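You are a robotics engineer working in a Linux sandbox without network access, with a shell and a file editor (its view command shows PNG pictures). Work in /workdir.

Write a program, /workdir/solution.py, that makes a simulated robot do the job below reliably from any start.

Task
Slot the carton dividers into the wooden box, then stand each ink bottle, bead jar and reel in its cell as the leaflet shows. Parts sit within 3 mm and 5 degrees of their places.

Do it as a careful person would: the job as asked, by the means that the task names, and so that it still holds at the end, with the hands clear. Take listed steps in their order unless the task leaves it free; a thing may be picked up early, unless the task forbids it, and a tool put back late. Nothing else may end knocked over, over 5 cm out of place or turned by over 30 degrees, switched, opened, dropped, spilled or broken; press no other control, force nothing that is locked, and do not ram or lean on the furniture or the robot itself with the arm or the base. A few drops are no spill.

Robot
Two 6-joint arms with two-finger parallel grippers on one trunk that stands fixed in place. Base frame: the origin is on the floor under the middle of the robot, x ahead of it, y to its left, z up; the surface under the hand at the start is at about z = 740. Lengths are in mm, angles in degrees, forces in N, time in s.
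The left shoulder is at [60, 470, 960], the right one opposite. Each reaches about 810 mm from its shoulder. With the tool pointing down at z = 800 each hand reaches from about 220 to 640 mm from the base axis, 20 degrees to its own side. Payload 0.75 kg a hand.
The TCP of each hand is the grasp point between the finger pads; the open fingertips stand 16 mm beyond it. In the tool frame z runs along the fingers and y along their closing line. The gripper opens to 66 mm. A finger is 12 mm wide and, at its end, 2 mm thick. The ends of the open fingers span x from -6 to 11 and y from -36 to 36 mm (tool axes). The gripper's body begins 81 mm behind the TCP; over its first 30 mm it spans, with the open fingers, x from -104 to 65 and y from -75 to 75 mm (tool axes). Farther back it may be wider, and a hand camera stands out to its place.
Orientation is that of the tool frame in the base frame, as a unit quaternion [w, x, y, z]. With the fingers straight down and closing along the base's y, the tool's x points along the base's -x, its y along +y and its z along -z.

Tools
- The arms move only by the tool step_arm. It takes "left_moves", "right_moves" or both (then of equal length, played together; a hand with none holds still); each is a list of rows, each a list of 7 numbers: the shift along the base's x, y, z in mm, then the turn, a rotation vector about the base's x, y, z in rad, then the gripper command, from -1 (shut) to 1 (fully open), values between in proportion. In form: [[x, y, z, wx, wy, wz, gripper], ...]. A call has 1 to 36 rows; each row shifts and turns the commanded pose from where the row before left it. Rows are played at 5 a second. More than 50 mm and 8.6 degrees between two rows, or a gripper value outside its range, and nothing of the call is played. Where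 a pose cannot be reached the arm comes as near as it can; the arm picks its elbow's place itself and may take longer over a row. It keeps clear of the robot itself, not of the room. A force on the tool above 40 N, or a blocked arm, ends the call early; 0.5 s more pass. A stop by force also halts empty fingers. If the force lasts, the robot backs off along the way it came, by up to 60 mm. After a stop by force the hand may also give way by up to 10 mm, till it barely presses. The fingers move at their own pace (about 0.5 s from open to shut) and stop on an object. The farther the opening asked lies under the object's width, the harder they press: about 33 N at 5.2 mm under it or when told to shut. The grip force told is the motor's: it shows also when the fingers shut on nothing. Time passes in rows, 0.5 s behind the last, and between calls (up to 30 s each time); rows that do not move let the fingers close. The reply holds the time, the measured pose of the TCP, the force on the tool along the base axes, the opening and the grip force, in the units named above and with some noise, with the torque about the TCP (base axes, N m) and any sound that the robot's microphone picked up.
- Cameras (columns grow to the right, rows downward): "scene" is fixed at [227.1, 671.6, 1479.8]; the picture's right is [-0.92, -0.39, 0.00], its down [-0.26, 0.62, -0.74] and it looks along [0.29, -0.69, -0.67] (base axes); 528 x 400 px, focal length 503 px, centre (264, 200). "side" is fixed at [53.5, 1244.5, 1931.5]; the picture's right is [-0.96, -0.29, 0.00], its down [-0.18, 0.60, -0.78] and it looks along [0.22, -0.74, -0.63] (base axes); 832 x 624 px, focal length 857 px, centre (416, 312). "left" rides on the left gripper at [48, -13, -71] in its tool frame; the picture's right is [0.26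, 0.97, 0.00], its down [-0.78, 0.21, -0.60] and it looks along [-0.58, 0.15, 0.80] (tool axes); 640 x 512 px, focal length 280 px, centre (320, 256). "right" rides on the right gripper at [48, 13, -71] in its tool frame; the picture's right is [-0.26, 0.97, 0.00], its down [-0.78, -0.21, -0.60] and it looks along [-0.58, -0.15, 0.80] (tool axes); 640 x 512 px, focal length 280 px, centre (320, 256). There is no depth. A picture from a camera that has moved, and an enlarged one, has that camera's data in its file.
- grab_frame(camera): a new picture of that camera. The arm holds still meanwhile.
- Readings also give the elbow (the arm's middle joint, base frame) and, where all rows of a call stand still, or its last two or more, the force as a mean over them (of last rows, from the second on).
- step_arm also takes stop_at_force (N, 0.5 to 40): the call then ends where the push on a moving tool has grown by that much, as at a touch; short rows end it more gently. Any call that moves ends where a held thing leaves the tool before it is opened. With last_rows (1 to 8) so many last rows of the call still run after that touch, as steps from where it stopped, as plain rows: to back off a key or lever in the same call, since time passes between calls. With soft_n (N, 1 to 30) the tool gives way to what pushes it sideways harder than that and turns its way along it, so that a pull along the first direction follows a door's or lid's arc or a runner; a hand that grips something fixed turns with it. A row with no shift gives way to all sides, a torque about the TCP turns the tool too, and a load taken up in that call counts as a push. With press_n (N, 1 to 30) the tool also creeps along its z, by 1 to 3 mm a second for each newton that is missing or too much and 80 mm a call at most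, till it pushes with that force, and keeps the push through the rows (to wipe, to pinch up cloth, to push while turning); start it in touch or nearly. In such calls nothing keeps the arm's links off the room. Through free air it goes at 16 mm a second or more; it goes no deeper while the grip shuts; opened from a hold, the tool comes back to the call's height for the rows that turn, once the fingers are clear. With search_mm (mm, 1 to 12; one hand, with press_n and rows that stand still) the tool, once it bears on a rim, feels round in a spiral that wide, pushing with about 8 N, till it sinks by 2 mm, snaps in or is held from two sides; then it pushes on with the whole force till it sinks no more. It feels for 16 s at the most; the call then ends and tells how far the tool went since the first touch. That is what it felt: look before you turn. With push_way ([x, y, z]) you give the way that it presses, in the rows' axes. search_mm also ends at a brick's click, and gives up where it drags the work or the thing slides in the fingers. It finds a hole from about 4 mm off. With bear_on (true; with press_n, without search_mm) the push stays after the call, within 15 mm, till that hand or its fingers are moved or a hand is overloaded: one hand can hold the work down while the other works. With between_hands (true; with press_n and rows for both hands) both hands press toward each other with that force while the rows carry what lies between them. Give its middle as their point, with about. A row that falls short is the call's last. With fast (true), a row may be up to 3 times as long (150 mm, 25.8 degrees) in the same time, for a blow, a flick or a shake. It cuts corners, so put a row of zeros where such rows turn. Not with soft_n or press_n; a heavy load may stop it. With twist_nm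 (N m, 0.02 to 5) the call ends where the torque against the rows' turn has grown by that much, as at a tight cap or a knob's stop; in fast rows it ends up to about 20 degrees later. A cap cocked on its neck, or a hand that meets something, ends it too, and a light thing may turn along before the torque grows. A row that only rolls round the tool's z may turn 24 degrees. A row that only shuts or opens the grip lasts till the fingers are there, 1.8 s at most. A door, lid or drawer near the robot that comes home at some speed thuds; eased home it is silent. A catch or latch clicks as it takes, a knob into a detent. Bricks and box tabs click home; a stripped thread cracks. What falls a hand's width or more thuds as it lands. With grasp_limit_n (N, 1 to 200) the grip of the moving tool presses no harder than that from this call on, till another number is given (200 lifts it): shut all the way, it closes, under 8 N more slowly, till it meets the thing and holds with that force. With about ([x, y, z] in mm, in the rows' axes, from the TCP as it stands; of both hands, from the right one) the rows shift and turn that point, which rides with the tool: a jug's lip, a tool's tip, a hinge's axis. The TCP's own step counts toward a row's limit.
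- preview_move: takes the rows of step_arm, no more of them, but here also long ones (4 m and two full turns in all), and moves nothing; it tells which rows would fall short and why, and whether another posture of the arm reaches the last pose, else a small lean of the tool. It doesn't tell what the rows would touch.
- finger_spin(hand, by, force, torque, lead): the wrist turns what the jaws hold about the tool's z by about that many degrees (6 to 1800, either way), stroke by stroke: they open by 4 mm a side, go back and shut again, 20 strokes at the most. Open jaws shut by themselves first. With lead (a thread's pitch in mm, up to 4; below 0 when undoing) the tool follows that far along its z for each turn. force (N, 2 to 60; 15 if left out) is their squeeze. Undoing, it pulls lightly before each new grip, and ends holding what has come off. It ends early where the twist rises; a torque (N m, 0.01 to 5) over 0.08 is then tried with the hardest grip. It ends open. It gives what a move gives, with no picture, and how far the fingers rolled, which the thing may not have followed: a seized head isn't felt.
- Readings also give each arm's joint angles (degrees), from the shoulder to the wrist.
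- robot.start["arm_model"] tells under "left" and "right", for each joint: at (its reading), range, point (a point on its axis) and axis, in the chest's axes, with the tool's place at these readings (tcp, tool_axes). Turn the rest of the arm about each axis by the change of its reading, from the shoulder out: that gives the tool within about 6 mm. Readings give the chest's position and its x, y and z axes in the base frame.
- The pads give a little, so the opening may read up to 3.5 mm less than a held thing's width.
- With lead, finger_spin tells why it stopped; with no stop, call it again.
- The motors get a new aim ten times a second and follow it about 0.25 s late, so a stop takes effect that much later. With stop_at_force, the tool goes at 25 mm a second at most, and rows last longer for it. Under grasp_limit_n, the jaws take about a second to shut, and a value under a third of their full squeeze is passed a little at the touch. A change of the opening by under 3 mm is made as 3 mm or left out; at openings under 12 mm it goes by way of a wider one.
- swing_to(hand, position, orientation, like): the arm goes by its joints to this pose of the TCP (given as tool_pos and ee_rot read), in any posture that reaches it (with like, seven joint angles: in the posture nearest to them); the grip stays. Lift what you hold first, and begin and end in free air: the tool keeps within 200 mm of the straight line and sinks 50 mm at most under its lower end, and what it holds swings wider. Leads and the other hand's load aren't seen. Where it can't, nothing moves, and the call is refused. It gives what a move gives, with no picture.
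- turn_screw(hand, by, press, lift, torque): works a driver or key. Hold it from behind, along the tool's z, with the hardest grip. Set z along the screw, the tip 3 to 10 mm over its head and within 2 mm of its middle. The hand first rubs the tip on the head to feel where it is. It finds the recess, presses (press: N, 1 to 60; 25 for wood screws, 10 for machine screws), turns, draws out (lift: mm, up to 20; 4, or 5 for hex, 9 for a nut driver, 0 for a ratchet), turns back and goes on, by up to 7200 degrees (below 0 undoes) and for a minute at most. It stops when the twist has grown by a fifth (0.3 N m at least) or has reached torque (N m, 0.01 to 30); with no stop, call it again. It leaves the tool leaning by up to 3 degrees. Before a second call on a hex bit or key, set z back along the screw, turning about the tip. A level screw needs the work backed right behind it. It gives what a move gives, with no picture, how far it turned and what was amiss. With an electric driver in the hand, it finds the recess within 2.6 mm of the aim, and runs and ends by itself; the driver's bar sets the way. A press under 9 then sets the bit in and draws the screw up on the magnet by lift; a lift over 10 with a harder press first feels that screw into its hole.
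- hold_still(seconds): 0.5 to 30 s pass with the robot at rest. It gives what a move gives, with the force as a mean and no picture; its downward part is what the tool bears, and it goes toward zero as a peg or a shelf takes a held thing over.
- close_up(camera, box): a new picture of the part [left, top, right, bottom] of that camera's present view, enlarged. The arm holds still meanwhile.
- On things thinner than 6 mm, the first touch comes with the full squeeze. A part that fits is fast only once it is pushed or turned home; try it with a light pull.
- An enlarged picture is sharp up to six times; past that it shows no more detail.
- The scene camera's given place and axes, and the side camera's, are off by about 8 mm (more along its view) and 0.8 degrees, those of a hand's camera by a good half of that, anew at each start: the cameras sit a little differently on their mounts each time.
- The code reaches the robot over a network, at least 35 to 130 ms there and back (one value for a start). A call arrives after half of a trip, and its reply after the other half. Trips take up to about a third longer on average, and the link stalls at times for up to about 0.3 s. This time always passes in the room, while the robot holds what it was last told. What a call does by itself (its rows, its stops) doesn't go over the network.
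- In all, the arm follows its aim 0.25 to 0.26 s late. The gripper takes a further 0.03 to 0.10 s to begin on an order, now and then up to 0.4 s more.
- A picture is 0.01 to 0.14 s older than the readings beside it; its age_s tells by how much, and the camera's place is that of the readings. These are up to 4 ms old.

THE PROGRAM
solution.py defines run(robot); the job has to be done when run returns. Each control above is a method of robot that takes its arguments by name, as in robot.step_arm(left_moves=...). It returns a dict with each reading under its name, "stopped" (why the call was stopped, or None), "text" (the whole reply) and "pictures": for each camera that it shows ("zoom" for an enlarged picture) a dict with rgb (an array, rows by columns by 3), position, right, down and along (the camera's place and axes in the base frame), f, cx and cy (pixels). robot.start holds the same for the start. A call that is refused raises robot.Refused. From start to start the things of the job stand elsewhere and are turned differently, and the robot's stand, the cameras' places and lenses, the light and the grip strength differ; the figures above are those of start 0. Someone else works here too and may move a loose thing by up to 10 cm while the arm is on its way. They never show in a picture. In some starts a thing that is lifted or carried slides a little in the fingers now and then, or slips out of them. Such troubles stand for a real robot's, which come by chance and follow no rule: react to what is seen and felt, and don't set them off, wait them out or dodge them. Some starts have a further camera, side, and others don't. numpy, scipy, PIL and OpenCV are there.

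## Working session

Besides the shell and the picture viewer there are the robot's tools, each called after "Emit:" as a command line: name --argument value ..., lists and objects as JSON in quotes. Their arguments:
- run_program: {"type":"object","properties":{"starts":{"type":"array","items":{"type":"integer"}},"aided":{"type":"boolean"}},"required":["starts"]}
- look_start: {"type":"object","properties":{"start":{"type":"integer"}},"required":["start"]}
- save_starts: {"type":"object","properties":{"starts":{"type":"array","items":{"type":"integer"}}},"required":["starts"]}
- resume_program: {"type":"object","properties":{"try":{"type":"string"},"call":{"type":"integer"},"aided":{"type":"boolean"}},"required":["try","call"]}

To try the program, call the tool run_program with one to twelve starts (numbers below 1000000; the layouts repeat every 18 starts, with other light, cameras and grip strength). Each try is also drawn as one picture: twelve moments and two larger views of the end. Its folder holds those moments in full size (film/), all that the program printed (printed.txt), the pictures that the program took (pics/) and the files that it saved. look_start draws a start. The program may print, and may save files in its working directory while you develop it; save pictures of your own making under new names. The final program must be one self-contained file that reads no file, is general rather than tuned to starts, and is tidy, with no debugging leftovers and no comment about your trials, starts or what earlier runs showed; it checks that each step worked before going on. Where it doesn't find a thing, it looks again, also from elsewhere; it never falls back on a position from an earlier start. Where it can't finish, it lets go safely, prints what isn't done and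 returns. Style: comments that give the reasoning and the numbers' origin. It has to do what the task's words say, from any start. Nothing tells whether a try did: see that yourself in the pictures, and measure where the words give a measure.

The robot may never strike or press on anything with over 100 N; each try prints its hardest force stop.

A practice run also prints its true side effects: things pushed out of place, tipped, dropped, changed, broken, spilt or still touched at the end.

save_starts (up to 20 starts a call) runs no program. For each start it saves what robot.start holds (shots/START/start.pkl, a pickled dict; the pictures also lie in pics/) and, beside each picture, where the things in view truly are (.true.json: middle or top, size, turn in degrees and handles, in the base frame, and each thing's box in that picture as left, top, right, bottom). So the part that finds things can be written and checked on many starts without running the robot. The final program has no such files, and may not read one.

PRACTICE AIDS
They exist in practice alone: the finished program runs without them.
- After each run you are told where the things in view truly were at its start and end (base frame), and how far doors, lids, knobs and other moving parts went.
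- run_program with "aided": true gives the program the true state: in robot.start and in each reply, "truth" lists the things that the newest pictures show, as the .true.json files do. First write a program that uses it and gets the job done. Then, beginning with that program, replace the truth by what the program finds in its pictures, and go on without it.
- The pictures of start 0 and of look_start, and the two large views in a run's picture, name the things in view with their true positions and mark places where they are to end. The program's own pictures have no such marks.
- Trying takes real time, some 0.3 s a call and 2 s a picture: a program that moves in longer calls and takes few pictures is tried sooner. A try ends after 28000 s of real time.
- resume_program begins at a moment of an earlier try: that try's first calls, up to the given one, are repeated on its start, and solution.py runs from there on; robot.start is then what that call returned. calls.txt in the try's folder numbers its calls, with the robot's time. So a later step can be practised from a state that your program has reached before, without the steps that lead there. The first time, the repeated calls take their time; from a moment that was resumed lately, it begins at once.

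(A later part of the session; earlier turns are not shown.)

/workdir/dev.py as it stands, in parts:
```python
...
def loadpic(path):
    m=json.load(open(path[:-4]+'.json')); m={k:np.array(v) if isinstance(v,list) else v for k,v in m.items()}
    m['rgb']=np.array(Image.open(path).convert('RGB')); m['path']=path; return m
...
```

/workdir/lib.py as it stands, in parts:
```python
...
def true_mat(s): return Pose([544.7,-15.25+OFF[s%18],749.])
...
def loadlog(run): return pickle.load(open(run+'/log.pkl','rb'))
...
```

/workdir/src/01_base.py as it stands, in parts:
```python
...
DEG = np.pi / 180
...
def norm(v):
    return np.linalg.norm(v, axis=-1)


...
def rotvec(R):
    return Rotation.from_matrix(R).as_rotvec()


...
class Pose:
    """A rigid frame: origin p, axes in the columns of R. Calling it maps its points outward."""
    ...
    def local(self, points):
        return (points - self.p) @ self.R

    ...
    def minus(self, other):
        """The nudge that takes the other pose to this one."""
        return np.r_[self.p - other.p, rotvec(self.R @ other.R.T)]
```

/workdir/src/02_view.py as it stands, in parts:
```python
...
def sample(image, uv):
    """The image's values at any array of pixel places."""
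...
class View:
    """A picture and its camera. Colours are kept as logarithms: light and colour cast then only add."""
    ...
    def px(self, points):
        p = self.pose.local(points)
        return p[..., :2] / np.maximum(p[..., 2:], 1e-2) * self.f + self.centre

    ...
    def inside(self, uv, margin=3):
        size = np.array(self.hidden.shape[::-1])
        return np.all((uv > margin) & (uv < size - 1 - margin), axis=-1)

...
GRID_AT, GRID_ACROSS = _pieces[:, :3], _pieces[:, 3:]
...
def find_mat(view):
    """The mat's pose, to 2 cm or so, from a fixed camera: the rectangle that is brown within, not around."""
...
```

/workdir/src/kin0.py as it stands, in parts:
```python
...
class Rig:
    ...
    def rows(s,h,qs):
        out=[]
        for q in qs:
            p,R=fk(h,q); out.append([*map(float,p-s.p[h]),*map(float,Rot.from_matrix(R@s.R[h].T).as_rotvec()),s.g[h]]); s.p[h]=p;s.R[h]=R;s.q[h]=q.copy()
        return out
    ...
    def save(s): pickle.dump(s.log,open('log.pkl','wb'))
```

View /workdir/pics/m.png

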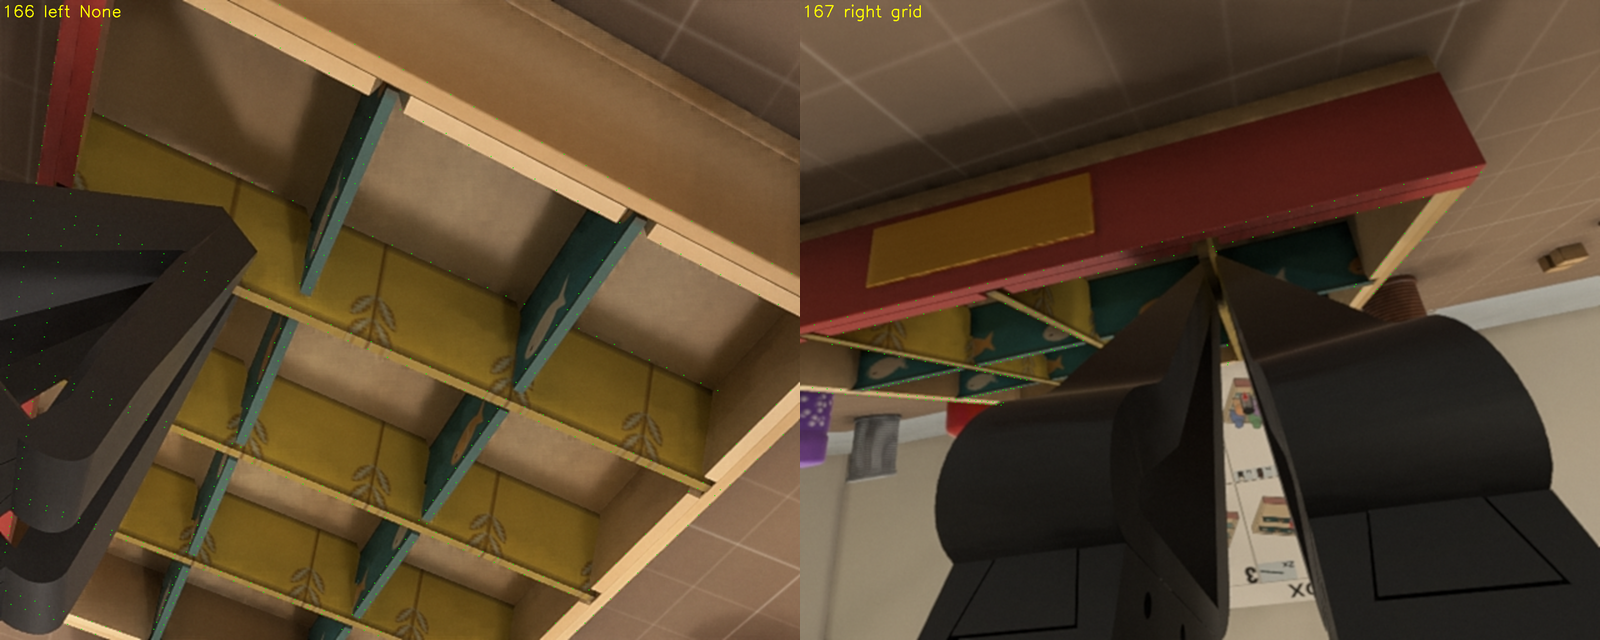

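```bash
cd /workdir; cat > exp/t36.py <<'E'
from lib import *
for s,a,b in ((142,154,171),(144,116,131),(148,118,133),(155,128,143)):
    run=f'runs/021_start{s}'; L=loadlog(run); print(s); home=None
    for l in L:
        if l['kind']=='view' and l['things'][0] and home is None: home=Pose(*l['things'][0])
        if l['kind']=='view' and a<l['n']<b and not l.get('by'):
            B=Pose(*l['things'][0]); D=Pose(*l['things'][5]); seat=B@Pose([0,45,5])
            e=seat.local(D([-69*X,69*X])); e=e[np.argsort(e[:,0])]-[-69*X,69*X]
            print(l['n'],(B.minus(home)*[1,1,1,0,0,57.3])[[0,1,5]],e.ravel(), home.local(D.p)-[0,45,5], np.arctan((home.R.T@D.R)[1,0]/(home.R.T@D.R)[0,0])/DEG)
E
./py exp/t36.py
```

```text
142
156 [-9.05 -2.04 -2.67] [3.57 0.81 2.23 3.45 6.55 2.34] [-3.23  1.19  2.11] -0.28278312898308655
158 [-5.43 -0.47 -2.63] [0.85 0.05 1.96 0.69 6.57 3.25] [-2.42  2.61  2.44] 0.07073837197621406
160 [-5.01 -0.16 -2.69] [ 3.25 -0.82  2.5   3.09  5.67  2.36] [0.38 1.94 2.28] 0.006430963790519616
162 [-4.37 -0.31 -2.53] [ 2.55 -1.04  2.05  2.42  4.57  4.32] [0.19 1.19 3.04] -0.20064682962488187
164 [-4.16  0.01 -2.48] [ 2.62 -1.34  2.29  2.46  4.98  4.48] [0.41 1.57 3.25] 0.14647916836950772
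166 [-4.1  -0.05 -2.39] [ 2.52 -1.35  2.23  2.36  4.93  4.19] [0.29 1.49 3.07] 0.21383449034506113
168 [-4.07 -0.13 -2.38] [-0. -0.  0. -0. -0.  0.] [-2.2  -0.28 -0.15] -2.3771283403428813
144
117 [-3.76 -1.51 -0.86] [ 0.44 -0.72  3.23  0.43  0.04  3.92] [-2.7  -1.76  3.44] -0.5453243501468183
119 [-3.37 -1.54 -1.03] [ 1.32 -1.07  3.24  1.31  0.2   4.67] [-1.29 -1.92  3.82] -0.503342150224066
121 [-2.7  -1.66 -1.3 ] [ 0.5  -0.87  3.3   0.46  1.55  5.63] [-1.23 -1.27  4.33] -0.2971254280655253
123 [-2.67 -1.55 -1.17] [ 0.95 -1.23  1.02  0.9   1.32  3.61] [-0.86 -1.46  2.18] -0.10595627473434067
125 [-2.9  -1.69 -1.31] [ 1.05 -0.38  0.92  1.01  2.03  3.42] [-0.87 -0.82  2.03] -0.3086360920014128
127 [-2.8  -1.52 -1.05] [ 1.83 -0.92  1.86  1.76  2.11  5.12] [-0.22 -0.89  3.35] 0.21056607445409897
129 [-1.9  -1.36 -0.91] [-0.  0.  0.  0.  0.  0.] [-1.21 -1.31 -0.14] -0.9137477494206232
148
119 [-1.12 -2.74 -0.33] [1.03 0.12 0.18 1.02 0.57 1.67] [ 0.23 -2.43  0.77] -0.14074324516655834
121 [-1.14 -2.71 -0.3 ] [0.23 0.92 0.34 0.22 0.83 2.19] [-0.6  -1.87  1.11] -0.3399622353825231
123 [-0.9  -2.41 -0.33] [0.05 0.55 0.13 0.01 0.58 3.25] [-0.55 -1.87  1.54] -0.3159891944985023
125 [-0.9  -2.37 -0.3 ] [-0.54  1.47  0.48 -0.58  1.39  3.93] [-1.16 -0.96  2.05] -0.3326854932095107
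127 [-1.19 -1.28 -0.2 ] [-1.06  1.25  1.85 -1.07  1.53  2.64] [-2.07  0.08  2.09] -0.08027579201585941
129 [-1.94 -0.3  -0.06] [-0.2   0.91  1.58 -0.2   1.18  3.  ] [-2.09  0.69  2.14] 0.049640426240837116
131 [-2.32  0.51  0.06] [ 0.  0.  0.  0. -0.  0.] [-2.38  0.45 -0.15] 0.05602301093265312
155
129 [-4.02 -2.22  0.03] [3.8  2.22 1.47 3.75 1.53 4.78] [-0.27 -0.34  2.97] -0.25628273555184294
131 [-1.44 -1.07 -0.75] [0.51 0.6  0.2  0.43 1.63 4.71] [-0.37  0.03  2.29] -0.31611252715056265
133 [-1.35 -0.99 -0.74] [ 0.48 -0.02 -0.06  0.38  1.28  5.03] [-0.33 -0.37  2.32] -0.1995598598051853
135 [-1.34 -0.98 -0.74] [ 1.34 -0.46 -0.37  1.19  2.04  5.56] [ 0.51 -0.21  2.43] 0.29972730106408546
137 [-0.38 -0.37 -0.73] [ 0.53 -0.54 -0.18  0.38  1.62  5.85] [0.66 0.16 2.66] 0.1643120010226714
139 [-0.36 -0.35 -0.73] [ 0.34 -0.74 -0.29  0.21  1.35  5.29] [ 0.48 -0.06  2.32] 0.14281918442120956
141 [-0.36 -0.38 -0.71] [-0. -0.  0. -0. -0.  0.] [ 0.2  -0.39 -0.18] -0.7064591727344918
```

```bash
cd /workdir; ls runs/021_start142/film; ./py - <<'E'
from PIL import Image
im=Image.open('runs/021_start142/film.png'); print(im.size)
w,h=im.size; im.crop((0,int(h*.55),w,h)).save('pics/m.png')
E
```

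```text
00_0s.png
01_38s.png
02_96s.png
03_134s.png
04_201s.png
05_254s.png
06_352s.png
07_444s.png
08_614s.png
09_841s.png
10_936s.png
11_1067s.png
(1280, 1000)
```

View /workdir/pics/m.png

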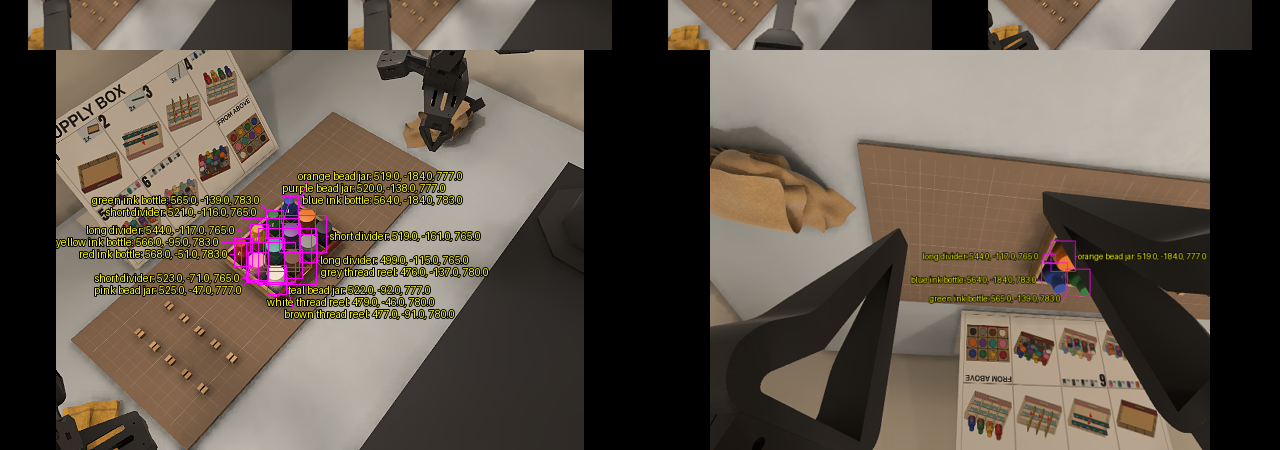

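```bash
cd /workdir; cat > exp/t37.py <<'E'
from lib import *
rng=np.random.default_rng(0); rows=[]
old=mat_coloured
def wide(log):
    red, yellow = log[..., 0] - log[..., 1], log[..., 1] - log[..., 2]
    return (red > 0.1) & (red < 0.48) & (yellow > 0.06) & (yellow < 0.5)&(red+yellow>0.3)
F=sorted(glob.glob('runs/01[5789]_*/pics/000_scene.png')+glob.glob('runs/021_*/pics/000_scene.png'))
for f in F:
    s=int(f.split('start')[1].split('/')[0]); p=loadpic(f); v=View(p); T=true_mat(s)
    uv=v.px(T(GRID_AT)); c=np.median(sample(v.log,uv[v.inside(uv)]),0)
    uv=v.px(T(GRID_AT*[.2,1,1]-[220,0,9])); t=sample(v.log,uv[v.inside(uv)]); t=np.median(t[t.mean(1)>np.median(t.mean(1))],0)
    o=[]
    for cast in ([1,1,1],[.93,1,1.03],[1.05,1,.92]):
        q=dict(p); q['rgb']=np.clip(p['rgb']*cast,0,255).astype(np.uint8); v=View(q)
        for mc in (old,wide):
            import lib; lib.mat_coloured=mc; m=find_mat(v); o.append(norm(m.p-T.p)+abs(rotvec(m.R)[2])*300)
    rows.append(np.r_[s,-np.diff(c),c.mean(),-np.diff(t),t.mean(),o])
R=np.array(rows); print(R.mean(0),R.std(0),R.min(0),R.max(0),sep='\n'); print(R[(R[:,7:]>60).any(1)])
E
time ./py exp/t37.py
```

```text
[94.8   0.24  0.25  4.69  0.04  0.06  5.33 19.57 19.57 18.8  19.25 35.36 58.07]
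[ 40.81   0.03   0.03   0.1    0.03   0.03   0.09   8.7    8.87  10.31   9.54  82.21 124.2 ]
[ 0.    0.15  0.17  4.52 -0.04 -0.03  5.14  0.39  0.39  0.39  0.39  0.39  4.71]
[157.     0.33   0.32   4.93   0.12   0.11   5.54  43.01  43.01  45.82  45.82 489.87 492.9 ]
[[ 19.     0.31   0.26   4.54   0.12   0.1    5.24  25.19  25.19  25.31  32.61 489.87 492.9 ]
 [ 29.     0.3    0.29   4.84   0.08   0.07   5.47  15.61  15.61  11.03  18.88  23.46 476.47]
 [ 34.     0.29   0.3    4.68   0.09   0.1    5.3   26.    26.    30.37  30.37  26.   443.66]
 [118.     0.33   0.32   4.73   0.12   0.11   5.31  30.57  30.57  18.4   26.26 461.4  457.53]
 [155.     0.28   0.3    4.67   0.09   0.11   5.34   6.68   6.68   4.76   7.12  14.54 472.9 ]]
real	2m22.543s
user	2m21.151s
sys	0m1.133s
```

```bash
cd /workdir && ls && wc -l src/* && cat src/02_view*
```

```text
build.py
dev.py
ed.py
exp
keep
lib.py
mont.py
pics
pr.sh
py
runs
shots
solution.py
src
start0
survey.py
    32 src/00_dev.py
   106 src/01_base.py
   294 src/02_view.py
   364 src/03_arm.py
   262 src/04_things.py
   246 src/05_find.py
   290 src/06_plan.py
   290 src/07_hands.py
   191 src/08_job.py
   205 src/09_job.py
    62 src/kin0.py
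  2342 total
# ---------------------------------------------------------------- pictures

def blur(image, sigma):
    return cv2.GaussianBlur(image, (0, 0), sigma)


def sample(image, uv):
    """The image's values at any array of pixel places."""
    flat = np.clip(uv, -1e4, 1e4).astype(np.float32).reshape(-1, 2)
    padded = np.zeros(((len(flat) // 1024 + 1) * 1024, 2), np.float32)
    padded[:len(flat)] = flat
    out = cv2.remap(image, padded.reshape(-1, 1024, 2), None, cv2.INTER_LINEAR, borderMode=cv2.BORDER_REPLICATE)
    return out.reshape((-1,) + image.shape[2:])[:len(flat)].reshape(uv.shape[:-1] + image.shape[2:])


class View:
    """A picture and its camera. Colours are kept as logarithms: light and colour cast then only add."""

    def __init__(self, picture):
        u, _, vt = np.linalg.svd(np.stack([picture[k] for k in ("right", "down", "along")], 1))
        self.told = Pose(picture["position"], u @ vt)
        self.pose = self.told
        self.f = float(picture["f"])
        self.centre = np.array([picture["cx"], picture["cy"]]) - 0.5
        self.rgb = np.asarray(picture["rgb"])
        self.log = np.log(self.rgb.astype(np.float32) + 8)      # the 8 calms the grain in the dark
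        self.smooth = blur(self.log, 0.8)
        self.hidden = np.zeros(self.rgb.shape[:2], np.uint8)    # what the hand's own fingers cover
        self.light = np.zeros(3)
        self.located = False

    def px(self, points):
        p = self.pose.local(points)
        return p[..., :2] / np.maximum(p[..., 2:], 1e-2) * self.f + self.centre

    def ray(self, uv):
        return unit(np.concatenate([(uv - self.centre) / self.f, np.ones_like(uv[..., :1])], -1) @ self.pose.R.T)

    def at_height(self, uv, z):
        d = self.ray(np.asarray(uv, float))
        return self.pose.p + d * (z - self.pose.p[2]) / np.minimum(d[..., 2:], -1e-3)

    def inside(self, uv, margin=3):
        size = np.array(self.hidden.shape[::-1])
        return np.all((uv > margin) & (uv < size - 1 - margin), axis=-1)

    def shows(self, uv):
        return self.inside(uv) & (sample(self.hidden, uv) == 0)

    def paint(self, mask, points):
        """Fill in what the hull of these points covers in the picture."""
        points = points[self.pose.local(points)[:, 2] > 5]
        if len(points) > 2:
            cv2.fillConvexPoly(mask, cv2.convexHull(np.round(self.px(points)).astype(np.int32)), 255)
        return mask


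def corners(low, high):
    return np.array(list(itertools.product(*zip(low, high))), float)


def along_lines(lines, step):
    """Points about a step apart on straight pieces (a, b), and the direction at each."""
    points, ways = [], []
    for a, b in lines:
        a, b = np.array(a, float), np.array(b, float)
        n = max(1, round(norm(b - a) / step))
        points.append(a + np.outer((np.arange(n) + 0.5) / n, b - a))
        ways.append(np.tile(unit(b - a), (n, 1)))
    return np.concatenate(points), np.concatenate(ways)


def image_normals(view, points, ways):
    uv = view.px(points)
    tangent = unit(view.px(points + 0.1 * ways) - uv)
    return uv, np.stack([tangent[..., 1], -tangent[..., 0]], -1)


def edge_offsets(view, uv, normal, reach):
    """How many pixels along each normal the best colour step lies, and how strong it is."""
    offsets = np.arange(-reach - 1.5, reach + 1.6, 0.5)
    beside = np.stack([-normal[:, 1], normal[:, 0]], -1)[:, None, None] * np.array([-1.5, 0, 1.5])[:, None]
    places = uv[:, None, None] + offsets[:, None, None] * normal[:, None, None] + beside
    line = np.exp(sample(view.log, places)).mean(2)
    # Dividing by the wider surroundings' level counts dark and bright edges alike without shifting them.
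    step = norm((line[:, 4:] + line[:, 3:-1] - line[:, 1:-3] - line[:, :-4]) / (2 * line.mean(1, keepdims=True) + 20))
    offsets = offsets[2:-2]
    peak = (step[:, 1:-1] >= step[:, :-2]) & (step[:, 1:-1] >= step[:, 2:])
    merit = peak * np.sqrt(step[:, 1:-1]) * np.exp(-0.7 * (offsets[1:-1] / reach) ** 2)
    i, rows = merit.argmax(1) + 1, np.arange(len(uv))
    a, b, c = step[rows, i - 1], step[rows, i], step[rows, i + 1]
    fine = np.clip(0.25 * (a - c) / np.minimum(a - 2 * b + c, -1e-9), -0.3, 0.3)
    return offsets[i] + fine, b * (merit.max(1) > 0)


class Fit:
    """Result of fit_edges: the numbers, their spread, and how many outline points lie on an edge."""

    def __init__(self, x, info, slopes, on_edge):
        self.x, self.info, self.hits, self.shown = x, info, on_edge.sum(), len(on_edge)
        self.spread = np.sqrt(np.diag(np.linalg.inv(info)))
        self.share = self.hits / max(self.shown, 1)
        # The share among those points that pin down the worst-supported direction, such as a divider's two ends.
        slack = 10 * np.eye(len(x))
        self.weakest = eigvalsh((slopes.T * on_edge) @ slopes + slack, slopes.T @ slopes + slack)[0]


def fit_edges(outline, spread, views, reaches=(6, 3, 2), in_sight=None):
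    """Find the numbers x (expected: zero, give or take spread) that lay an outline on the pictures' edges.

    outline(x, view) gives points, their directions, and which of them face the camera;
    in_sight(view, points) tells which points no other thing hides.
    """
    spread = np.asarray(spread, float)
    x, eye = np.zeros(len(spread)), np.eye(len(spread))
    fit = Fit(x, np.diag(spread ** -2), eye[:0], x[:0])
    unblocked = [in_sight(view, outline(x, view)[0]) if in_sight else True for view in views]
    for reach in reaches:
        slopes, misses, weights = [], [], []
        for view, free in zip(views, unblocked):
            points, ways, facing = outline(x, view)
            uv, normal = image_normals(view, points, ways)
            use = facing & free & view.shows(uv)
            if use.sum() < 3:
                continue
            uv, normal = uv[use], normal[use]
            miss, strength = edge_offsets(view, uv, normal, reach)
            moved = [view.px(outline(x + 0.01 * spread * e, view)[0][use]) for e in eye]
            slopes.append(np.stack([((m - uv) * normal).sum(1) / 0.01 for m in moved], 1))
            misses.append(miss)
            weights.append(np.clip((strength - 0.04) / 0.08, 0, 1))     # grain alone makes steps of 0.04
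        if not slopes:
            return fit
        J, miss, weight = np.concatenate(slopes), np.concatenate(misses), np.concatenate(weights)
        d = np.zeros(len(x))
        for scale in np.geomspace(reach, max(0.7, reach / 4), 7):
            w = weight / (1 + ((J @ d - miss) / scale) ** 2) ** 2
            H = (J.T * w) @ J + eye
            d = np.linalg.solve(H, (J.T * w) @ miss - x / spread)
        x = x + d * spread
        fit = Fit(x, H / np.outer(spread, spread), J, weight * (np.abs(J @ d - miss) < 1.0))
    return fit


# ---------------------------------------------------------------- the mat

MAT_COLOUR = np.log(np.array([145.0, 110.0, 85.0]) + 8)     # the light that all colours here refer to

# The grid in pieces of one pitch: their middles from the mat's middle, and the direction across each.
_pieces = np.array([(x, y + 10, 0, 1, 0, 0) for x in range(-120, 121, 20) for y in range(-360, 360, 20)]
                   + [(x + 10, y, 0, 0, 1, 0) for x in range(-140, 140, 20) for y in range(-360, 361, 20)], float)
GRID_AT, GRID_ACROSS = _pieces[:, :3], _pieces[:, 3:]


def mat_coloured(log):
    red, yellow = log[..., 0] - log[..., 1], log[..., 1] - log[..., 2]
    return (red > 0.16) & (red < 0.48) & (yellow > 0.06) & (yellow < 0.45)


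def find_mat(view):
    """The mat's pose, to 2 cm or so, from a fixed camera: the rectangle that is brown within, not around."""
    cell = 5.0
    xs, ys = np.arange(100, 1000, cell), np.arange(-800, 800, cell)
    uv = view.px(np.stack([*np.meshgrid(xs, ys, indexing="ij"), np.full((len(xs), len(ys)), MAT_Z)], -1))
    log = sample(blur(view.log, 1), uv)
    level = log.mean(-1)
    pale = (log[..., 0] - log[..., 2] < 0.3) & (level > np.median(level[view.inside(uv)]))
    vote = ((mat_coloured(log) * 1.0 - pale) * view.inside(uv)).astype(np.float32)
    best = []
    for yaw in np.arange(-30, 31, 1.5) * DEG:
        around = np.stack([*np.meshgrid(np.arange(-70, 71), np.arange(-90, 91), indexing="ij")], -1) * cell
        out = (np.abs(around @ rot_z(yaw)[:2, :2]) - MAT_HALF).max(-1)
        kernel = ((out < 0) * 2.0 - (out < 40)) * (out > -60)
        score = cv2.filter2D(vote, -1, kernel.astype(np.float32), borderType=cv2.BORDER_CONSTANT)
        i, j = np.unravel_index(score.argmax(), score.shape)
        best.append((score[i, j] / np.abs(kernel).sum(), xs[i], ys[j], yaw))
    _, x, y, yaw = max(best)
    return Pose([x, y, MAT_Z], rot_z(yaw))


class GridFit:
    """Moves a view's camera until the mat's grid lies on the pale lines in the picture."""

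    def __init__(self, view, mat, cover):
        self.view, self.mat = view, mat
        self.at, self.across = mat(GRID_AT), GRID_ACROSS @ mat.R.T
        smooth, grey = blur(view.log, 1.5), view.log.mean(2)
        level = smooth.mean(2)
        slope = np.hypot(cv2.Sobel(level, cv2.CV_32F, 1, 0), cv2.Sobel(level, cv2.CV_32F, 0, 1)) / 8
        bare = mat_coloured(smooth) & (slope < 0.035) & (cover == 0)    # real edges are steeper than the lines
        self.bare = cv2.erode(bare.astype(np.uint8), np.ones((5, 5))).astype(np.float32)
        self.ridge = np.clip(blur(grey, 0.8) - blur(grey, 2.5), -0.12, 0.12) * self.bare
        self.smooth, self.pieces = smooth, 0

    def profiles(self, half, step):
        """For each piece in sight: its brightness from side to side, and how a camera nudge shifts it."""
        view, along = self.view, np.cross(Z, self.across)
        uv, normal = image_normals(view, self.at, along)
        scale = np.abs(((view.px(self.at + self.across) - uv) * normal).sum(1))     # pixels per mm
        use = np.flatnonzero(view.inside(uv, 5) & (scale > 0.45) & (sample(self.bare, uv) > 0.5))
        offsets = np.arange(-half, half + 1e-6, step)
        places = view.px(self.at[use, None, None] + offsets[:, None, None] * self.across[use, None, None]
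                         + np.linspace(-9, 9, 19)[:, None] * along[use, None, None])
        sight, n = self.at[use] - view.pose.p, self.across[use].copy()
        n[:, 2] = -(sight * n).sum(1) / sight[:, 2]
        return use, offsets, sample(self.ridge, places).mean(2), np.c_[n, np.cross(sight, n)], scale[use]

    def search(self, mm, rad):
        """Try many heights and turns; under the right ones all lines are off by the same part of a pitch."""
        rng = np.random.default_rng(0)
        for shrink in (1, 0.35):
            use, offsets, profile, J, _ = self.profiles(GRID / 2, 0.25)
            phase = np.clip(profile.max(1), 0, 0.012) ** 2 * np.exp(2j * np.pi * offsets[profile.argmax(1)] / GRID)
            spread = np.array([0, 0, mm, rad, rad, rad]) * shrink
            tries = rng.normal(size=(2000, 6)) * spread
            for jitter in (0.3, 0.12, 0.05, 0.02):
                sums = np.exp(2j * np.pi / GRID * (tries @ J.T)) @ (phase[:, None] * GRID_ACROSS[use, :2])
                order = np.argsort(-np.abs(sums).sum(1))
                best, shift = tries[order[0]].copy(), -np.angle(sums[order[0]]) * GRID / (2 * np.pi)
                tries = np.repeat(tries[order[:15]], 30, 0) + rng.normal(size=(450, 6)) * spread * jitter
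            best[:2] = self.mat.R[:2, :2] @ shift
            self.view.pose = self.view.pose.nudged(best)

    def count_lines(self, expected, mm):
        """The grid repeats: shift by whole pitches, so that the bold lines and the mat's rim fit too."""
        use, _, profile, _, scale = self.profiles(1.0, 0.25)
        power = np.log(np.maximum(profile.max(1), 0.002) / np.minimum(scale, 2.0))
        for axis in (0, 1):
            mine = (GRID_ACROSS[use, axis] > 0) & (profile.max(1) > 0.003)
            if mine.sum() < 5:
                continue
            line, bold = np.round(GRID_AT[use[mine], axis] / GRID), power[mine] - np.median(power[mine])
            way, steps = self.mat.R[:, axis], np.arange(-5, 6)
            off = (self.view.pose.p - expected) @ way
            score = [np.clip(bold[(line + k) % 5 == 0] - 0.3, -0.5, 0.5).sum() * 2 - 0.5 * ((off + k * GRID) / mm) ** 2
                     + self.rim_fits(axis, k * GRID) for k in steps]
            self.view.pose = self.view.pose.shifted(way * GRID * steps[np.argmax(score)])

    def rim_fits(self, axis, shift):
        """At how many places along the mat's two rims it is brown just within and not just outside."""
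        along = np.outer(np.arange(-MAT_HALF[1 - axis], MAT_HALF[1 - axis], 10), (Y, X)[axis])
        across = np.outer([1, -1], MAT_HALF[axis] + np.array([-6, 14])) - shift
        uv = self.view.px(self.mat(along + across[:, :, None, None] * (X, Y)[axis]))
        brown = mat_coloured(sample(self.smooth, uv))
        return (self.view.shows(uv).all(1) & brown[:, 0] & ~brown[:, 1]).sum()

    def refine(self):
        """Least squares on the lines' middles. Gives the information matrix, or None if the fit is poor."""
        start, prior = self.view.pose, np.diag([1 / 5.0] * 3 + [1 / 0.02] * 3) ** 2
        for half in (3.5, 1.5, 1.5):
            use, offsets, profile, J, scale = self.profiles(half, 0.125)
            top = profile.argmax(1)
            clear = (top > 0) & (top < len(offsets) - 1) & (profile.max(1) > 0.004)
            if clear.sum() < 12:
                return None
            crest = np.clip(profile - 0.6 * profile.max(1, keepdims=True), 0, None)[clear]
            A, miss = (J * scale[:, None])[clear], -(crest @ offsets) / crest.sum(1) * scale[clear]
            d = np.zeros(6)
            for px in (3, 1.5, 0.8, 0.5, 0.4, 0.4):
                w = 1 / (1 + ((A @ d - miss) / px) ** 2) ** 2 / 0.25 ** 2
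                H = (A.T * w) @ A
                d = np.linalg.solve(H + prior, (A.T * w) @ miss + prior @ start.minus(self.view.pose))
            self.view.pose = self.view.pose.nudged(d)
        good = use[clear][np.abs(A @ d - miss) < 0.5]
        found, in_sight = GRID_ACROSS[good, :2].sum(0), GRID_ACROSS[use, :2].sum(0)
        if len(good) < 0.65 * clear.sum() or np.any(found < np.maximum(4, 0.3 * in_sight)):
            return None
        self.pieces = len(good)
        self.view.light = np.median(sample(self.smooth, self.view.px(self.at[good] + 5 * self.across[good])), 0) - MAT_COLOUR
        return H


def locate_view(view, mat, cover, mm, rad):
    """Correct a view's pose, which is good to about mm and rad. Gives the fit's information, or None."""
    def plausible(times):
        """A few pieces of the grid may fit by chance, so they only count where they are about as expected."""
        moved = view.pose.minus(expected)
        return norm(moved[:3]) < min(times, grid.pieces / 18) * mm and norm(moved[3:]) < 5 * rad
    grid, expected = GridFit(view, mat, cover), view.pose
    if mm < 4:
        info = grid.refine()
        if info is not None and plausible(2.3):
            return info
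        view.pose = expected
    grid.search(mm, rad)
    if grid.refine() is not None:
        grid.count_lines(expected.p, 1.5 * mm)
        info = grid.refine()
        if info is not None and plausible(5):
            return info
    view.pose = expected
    return None
```

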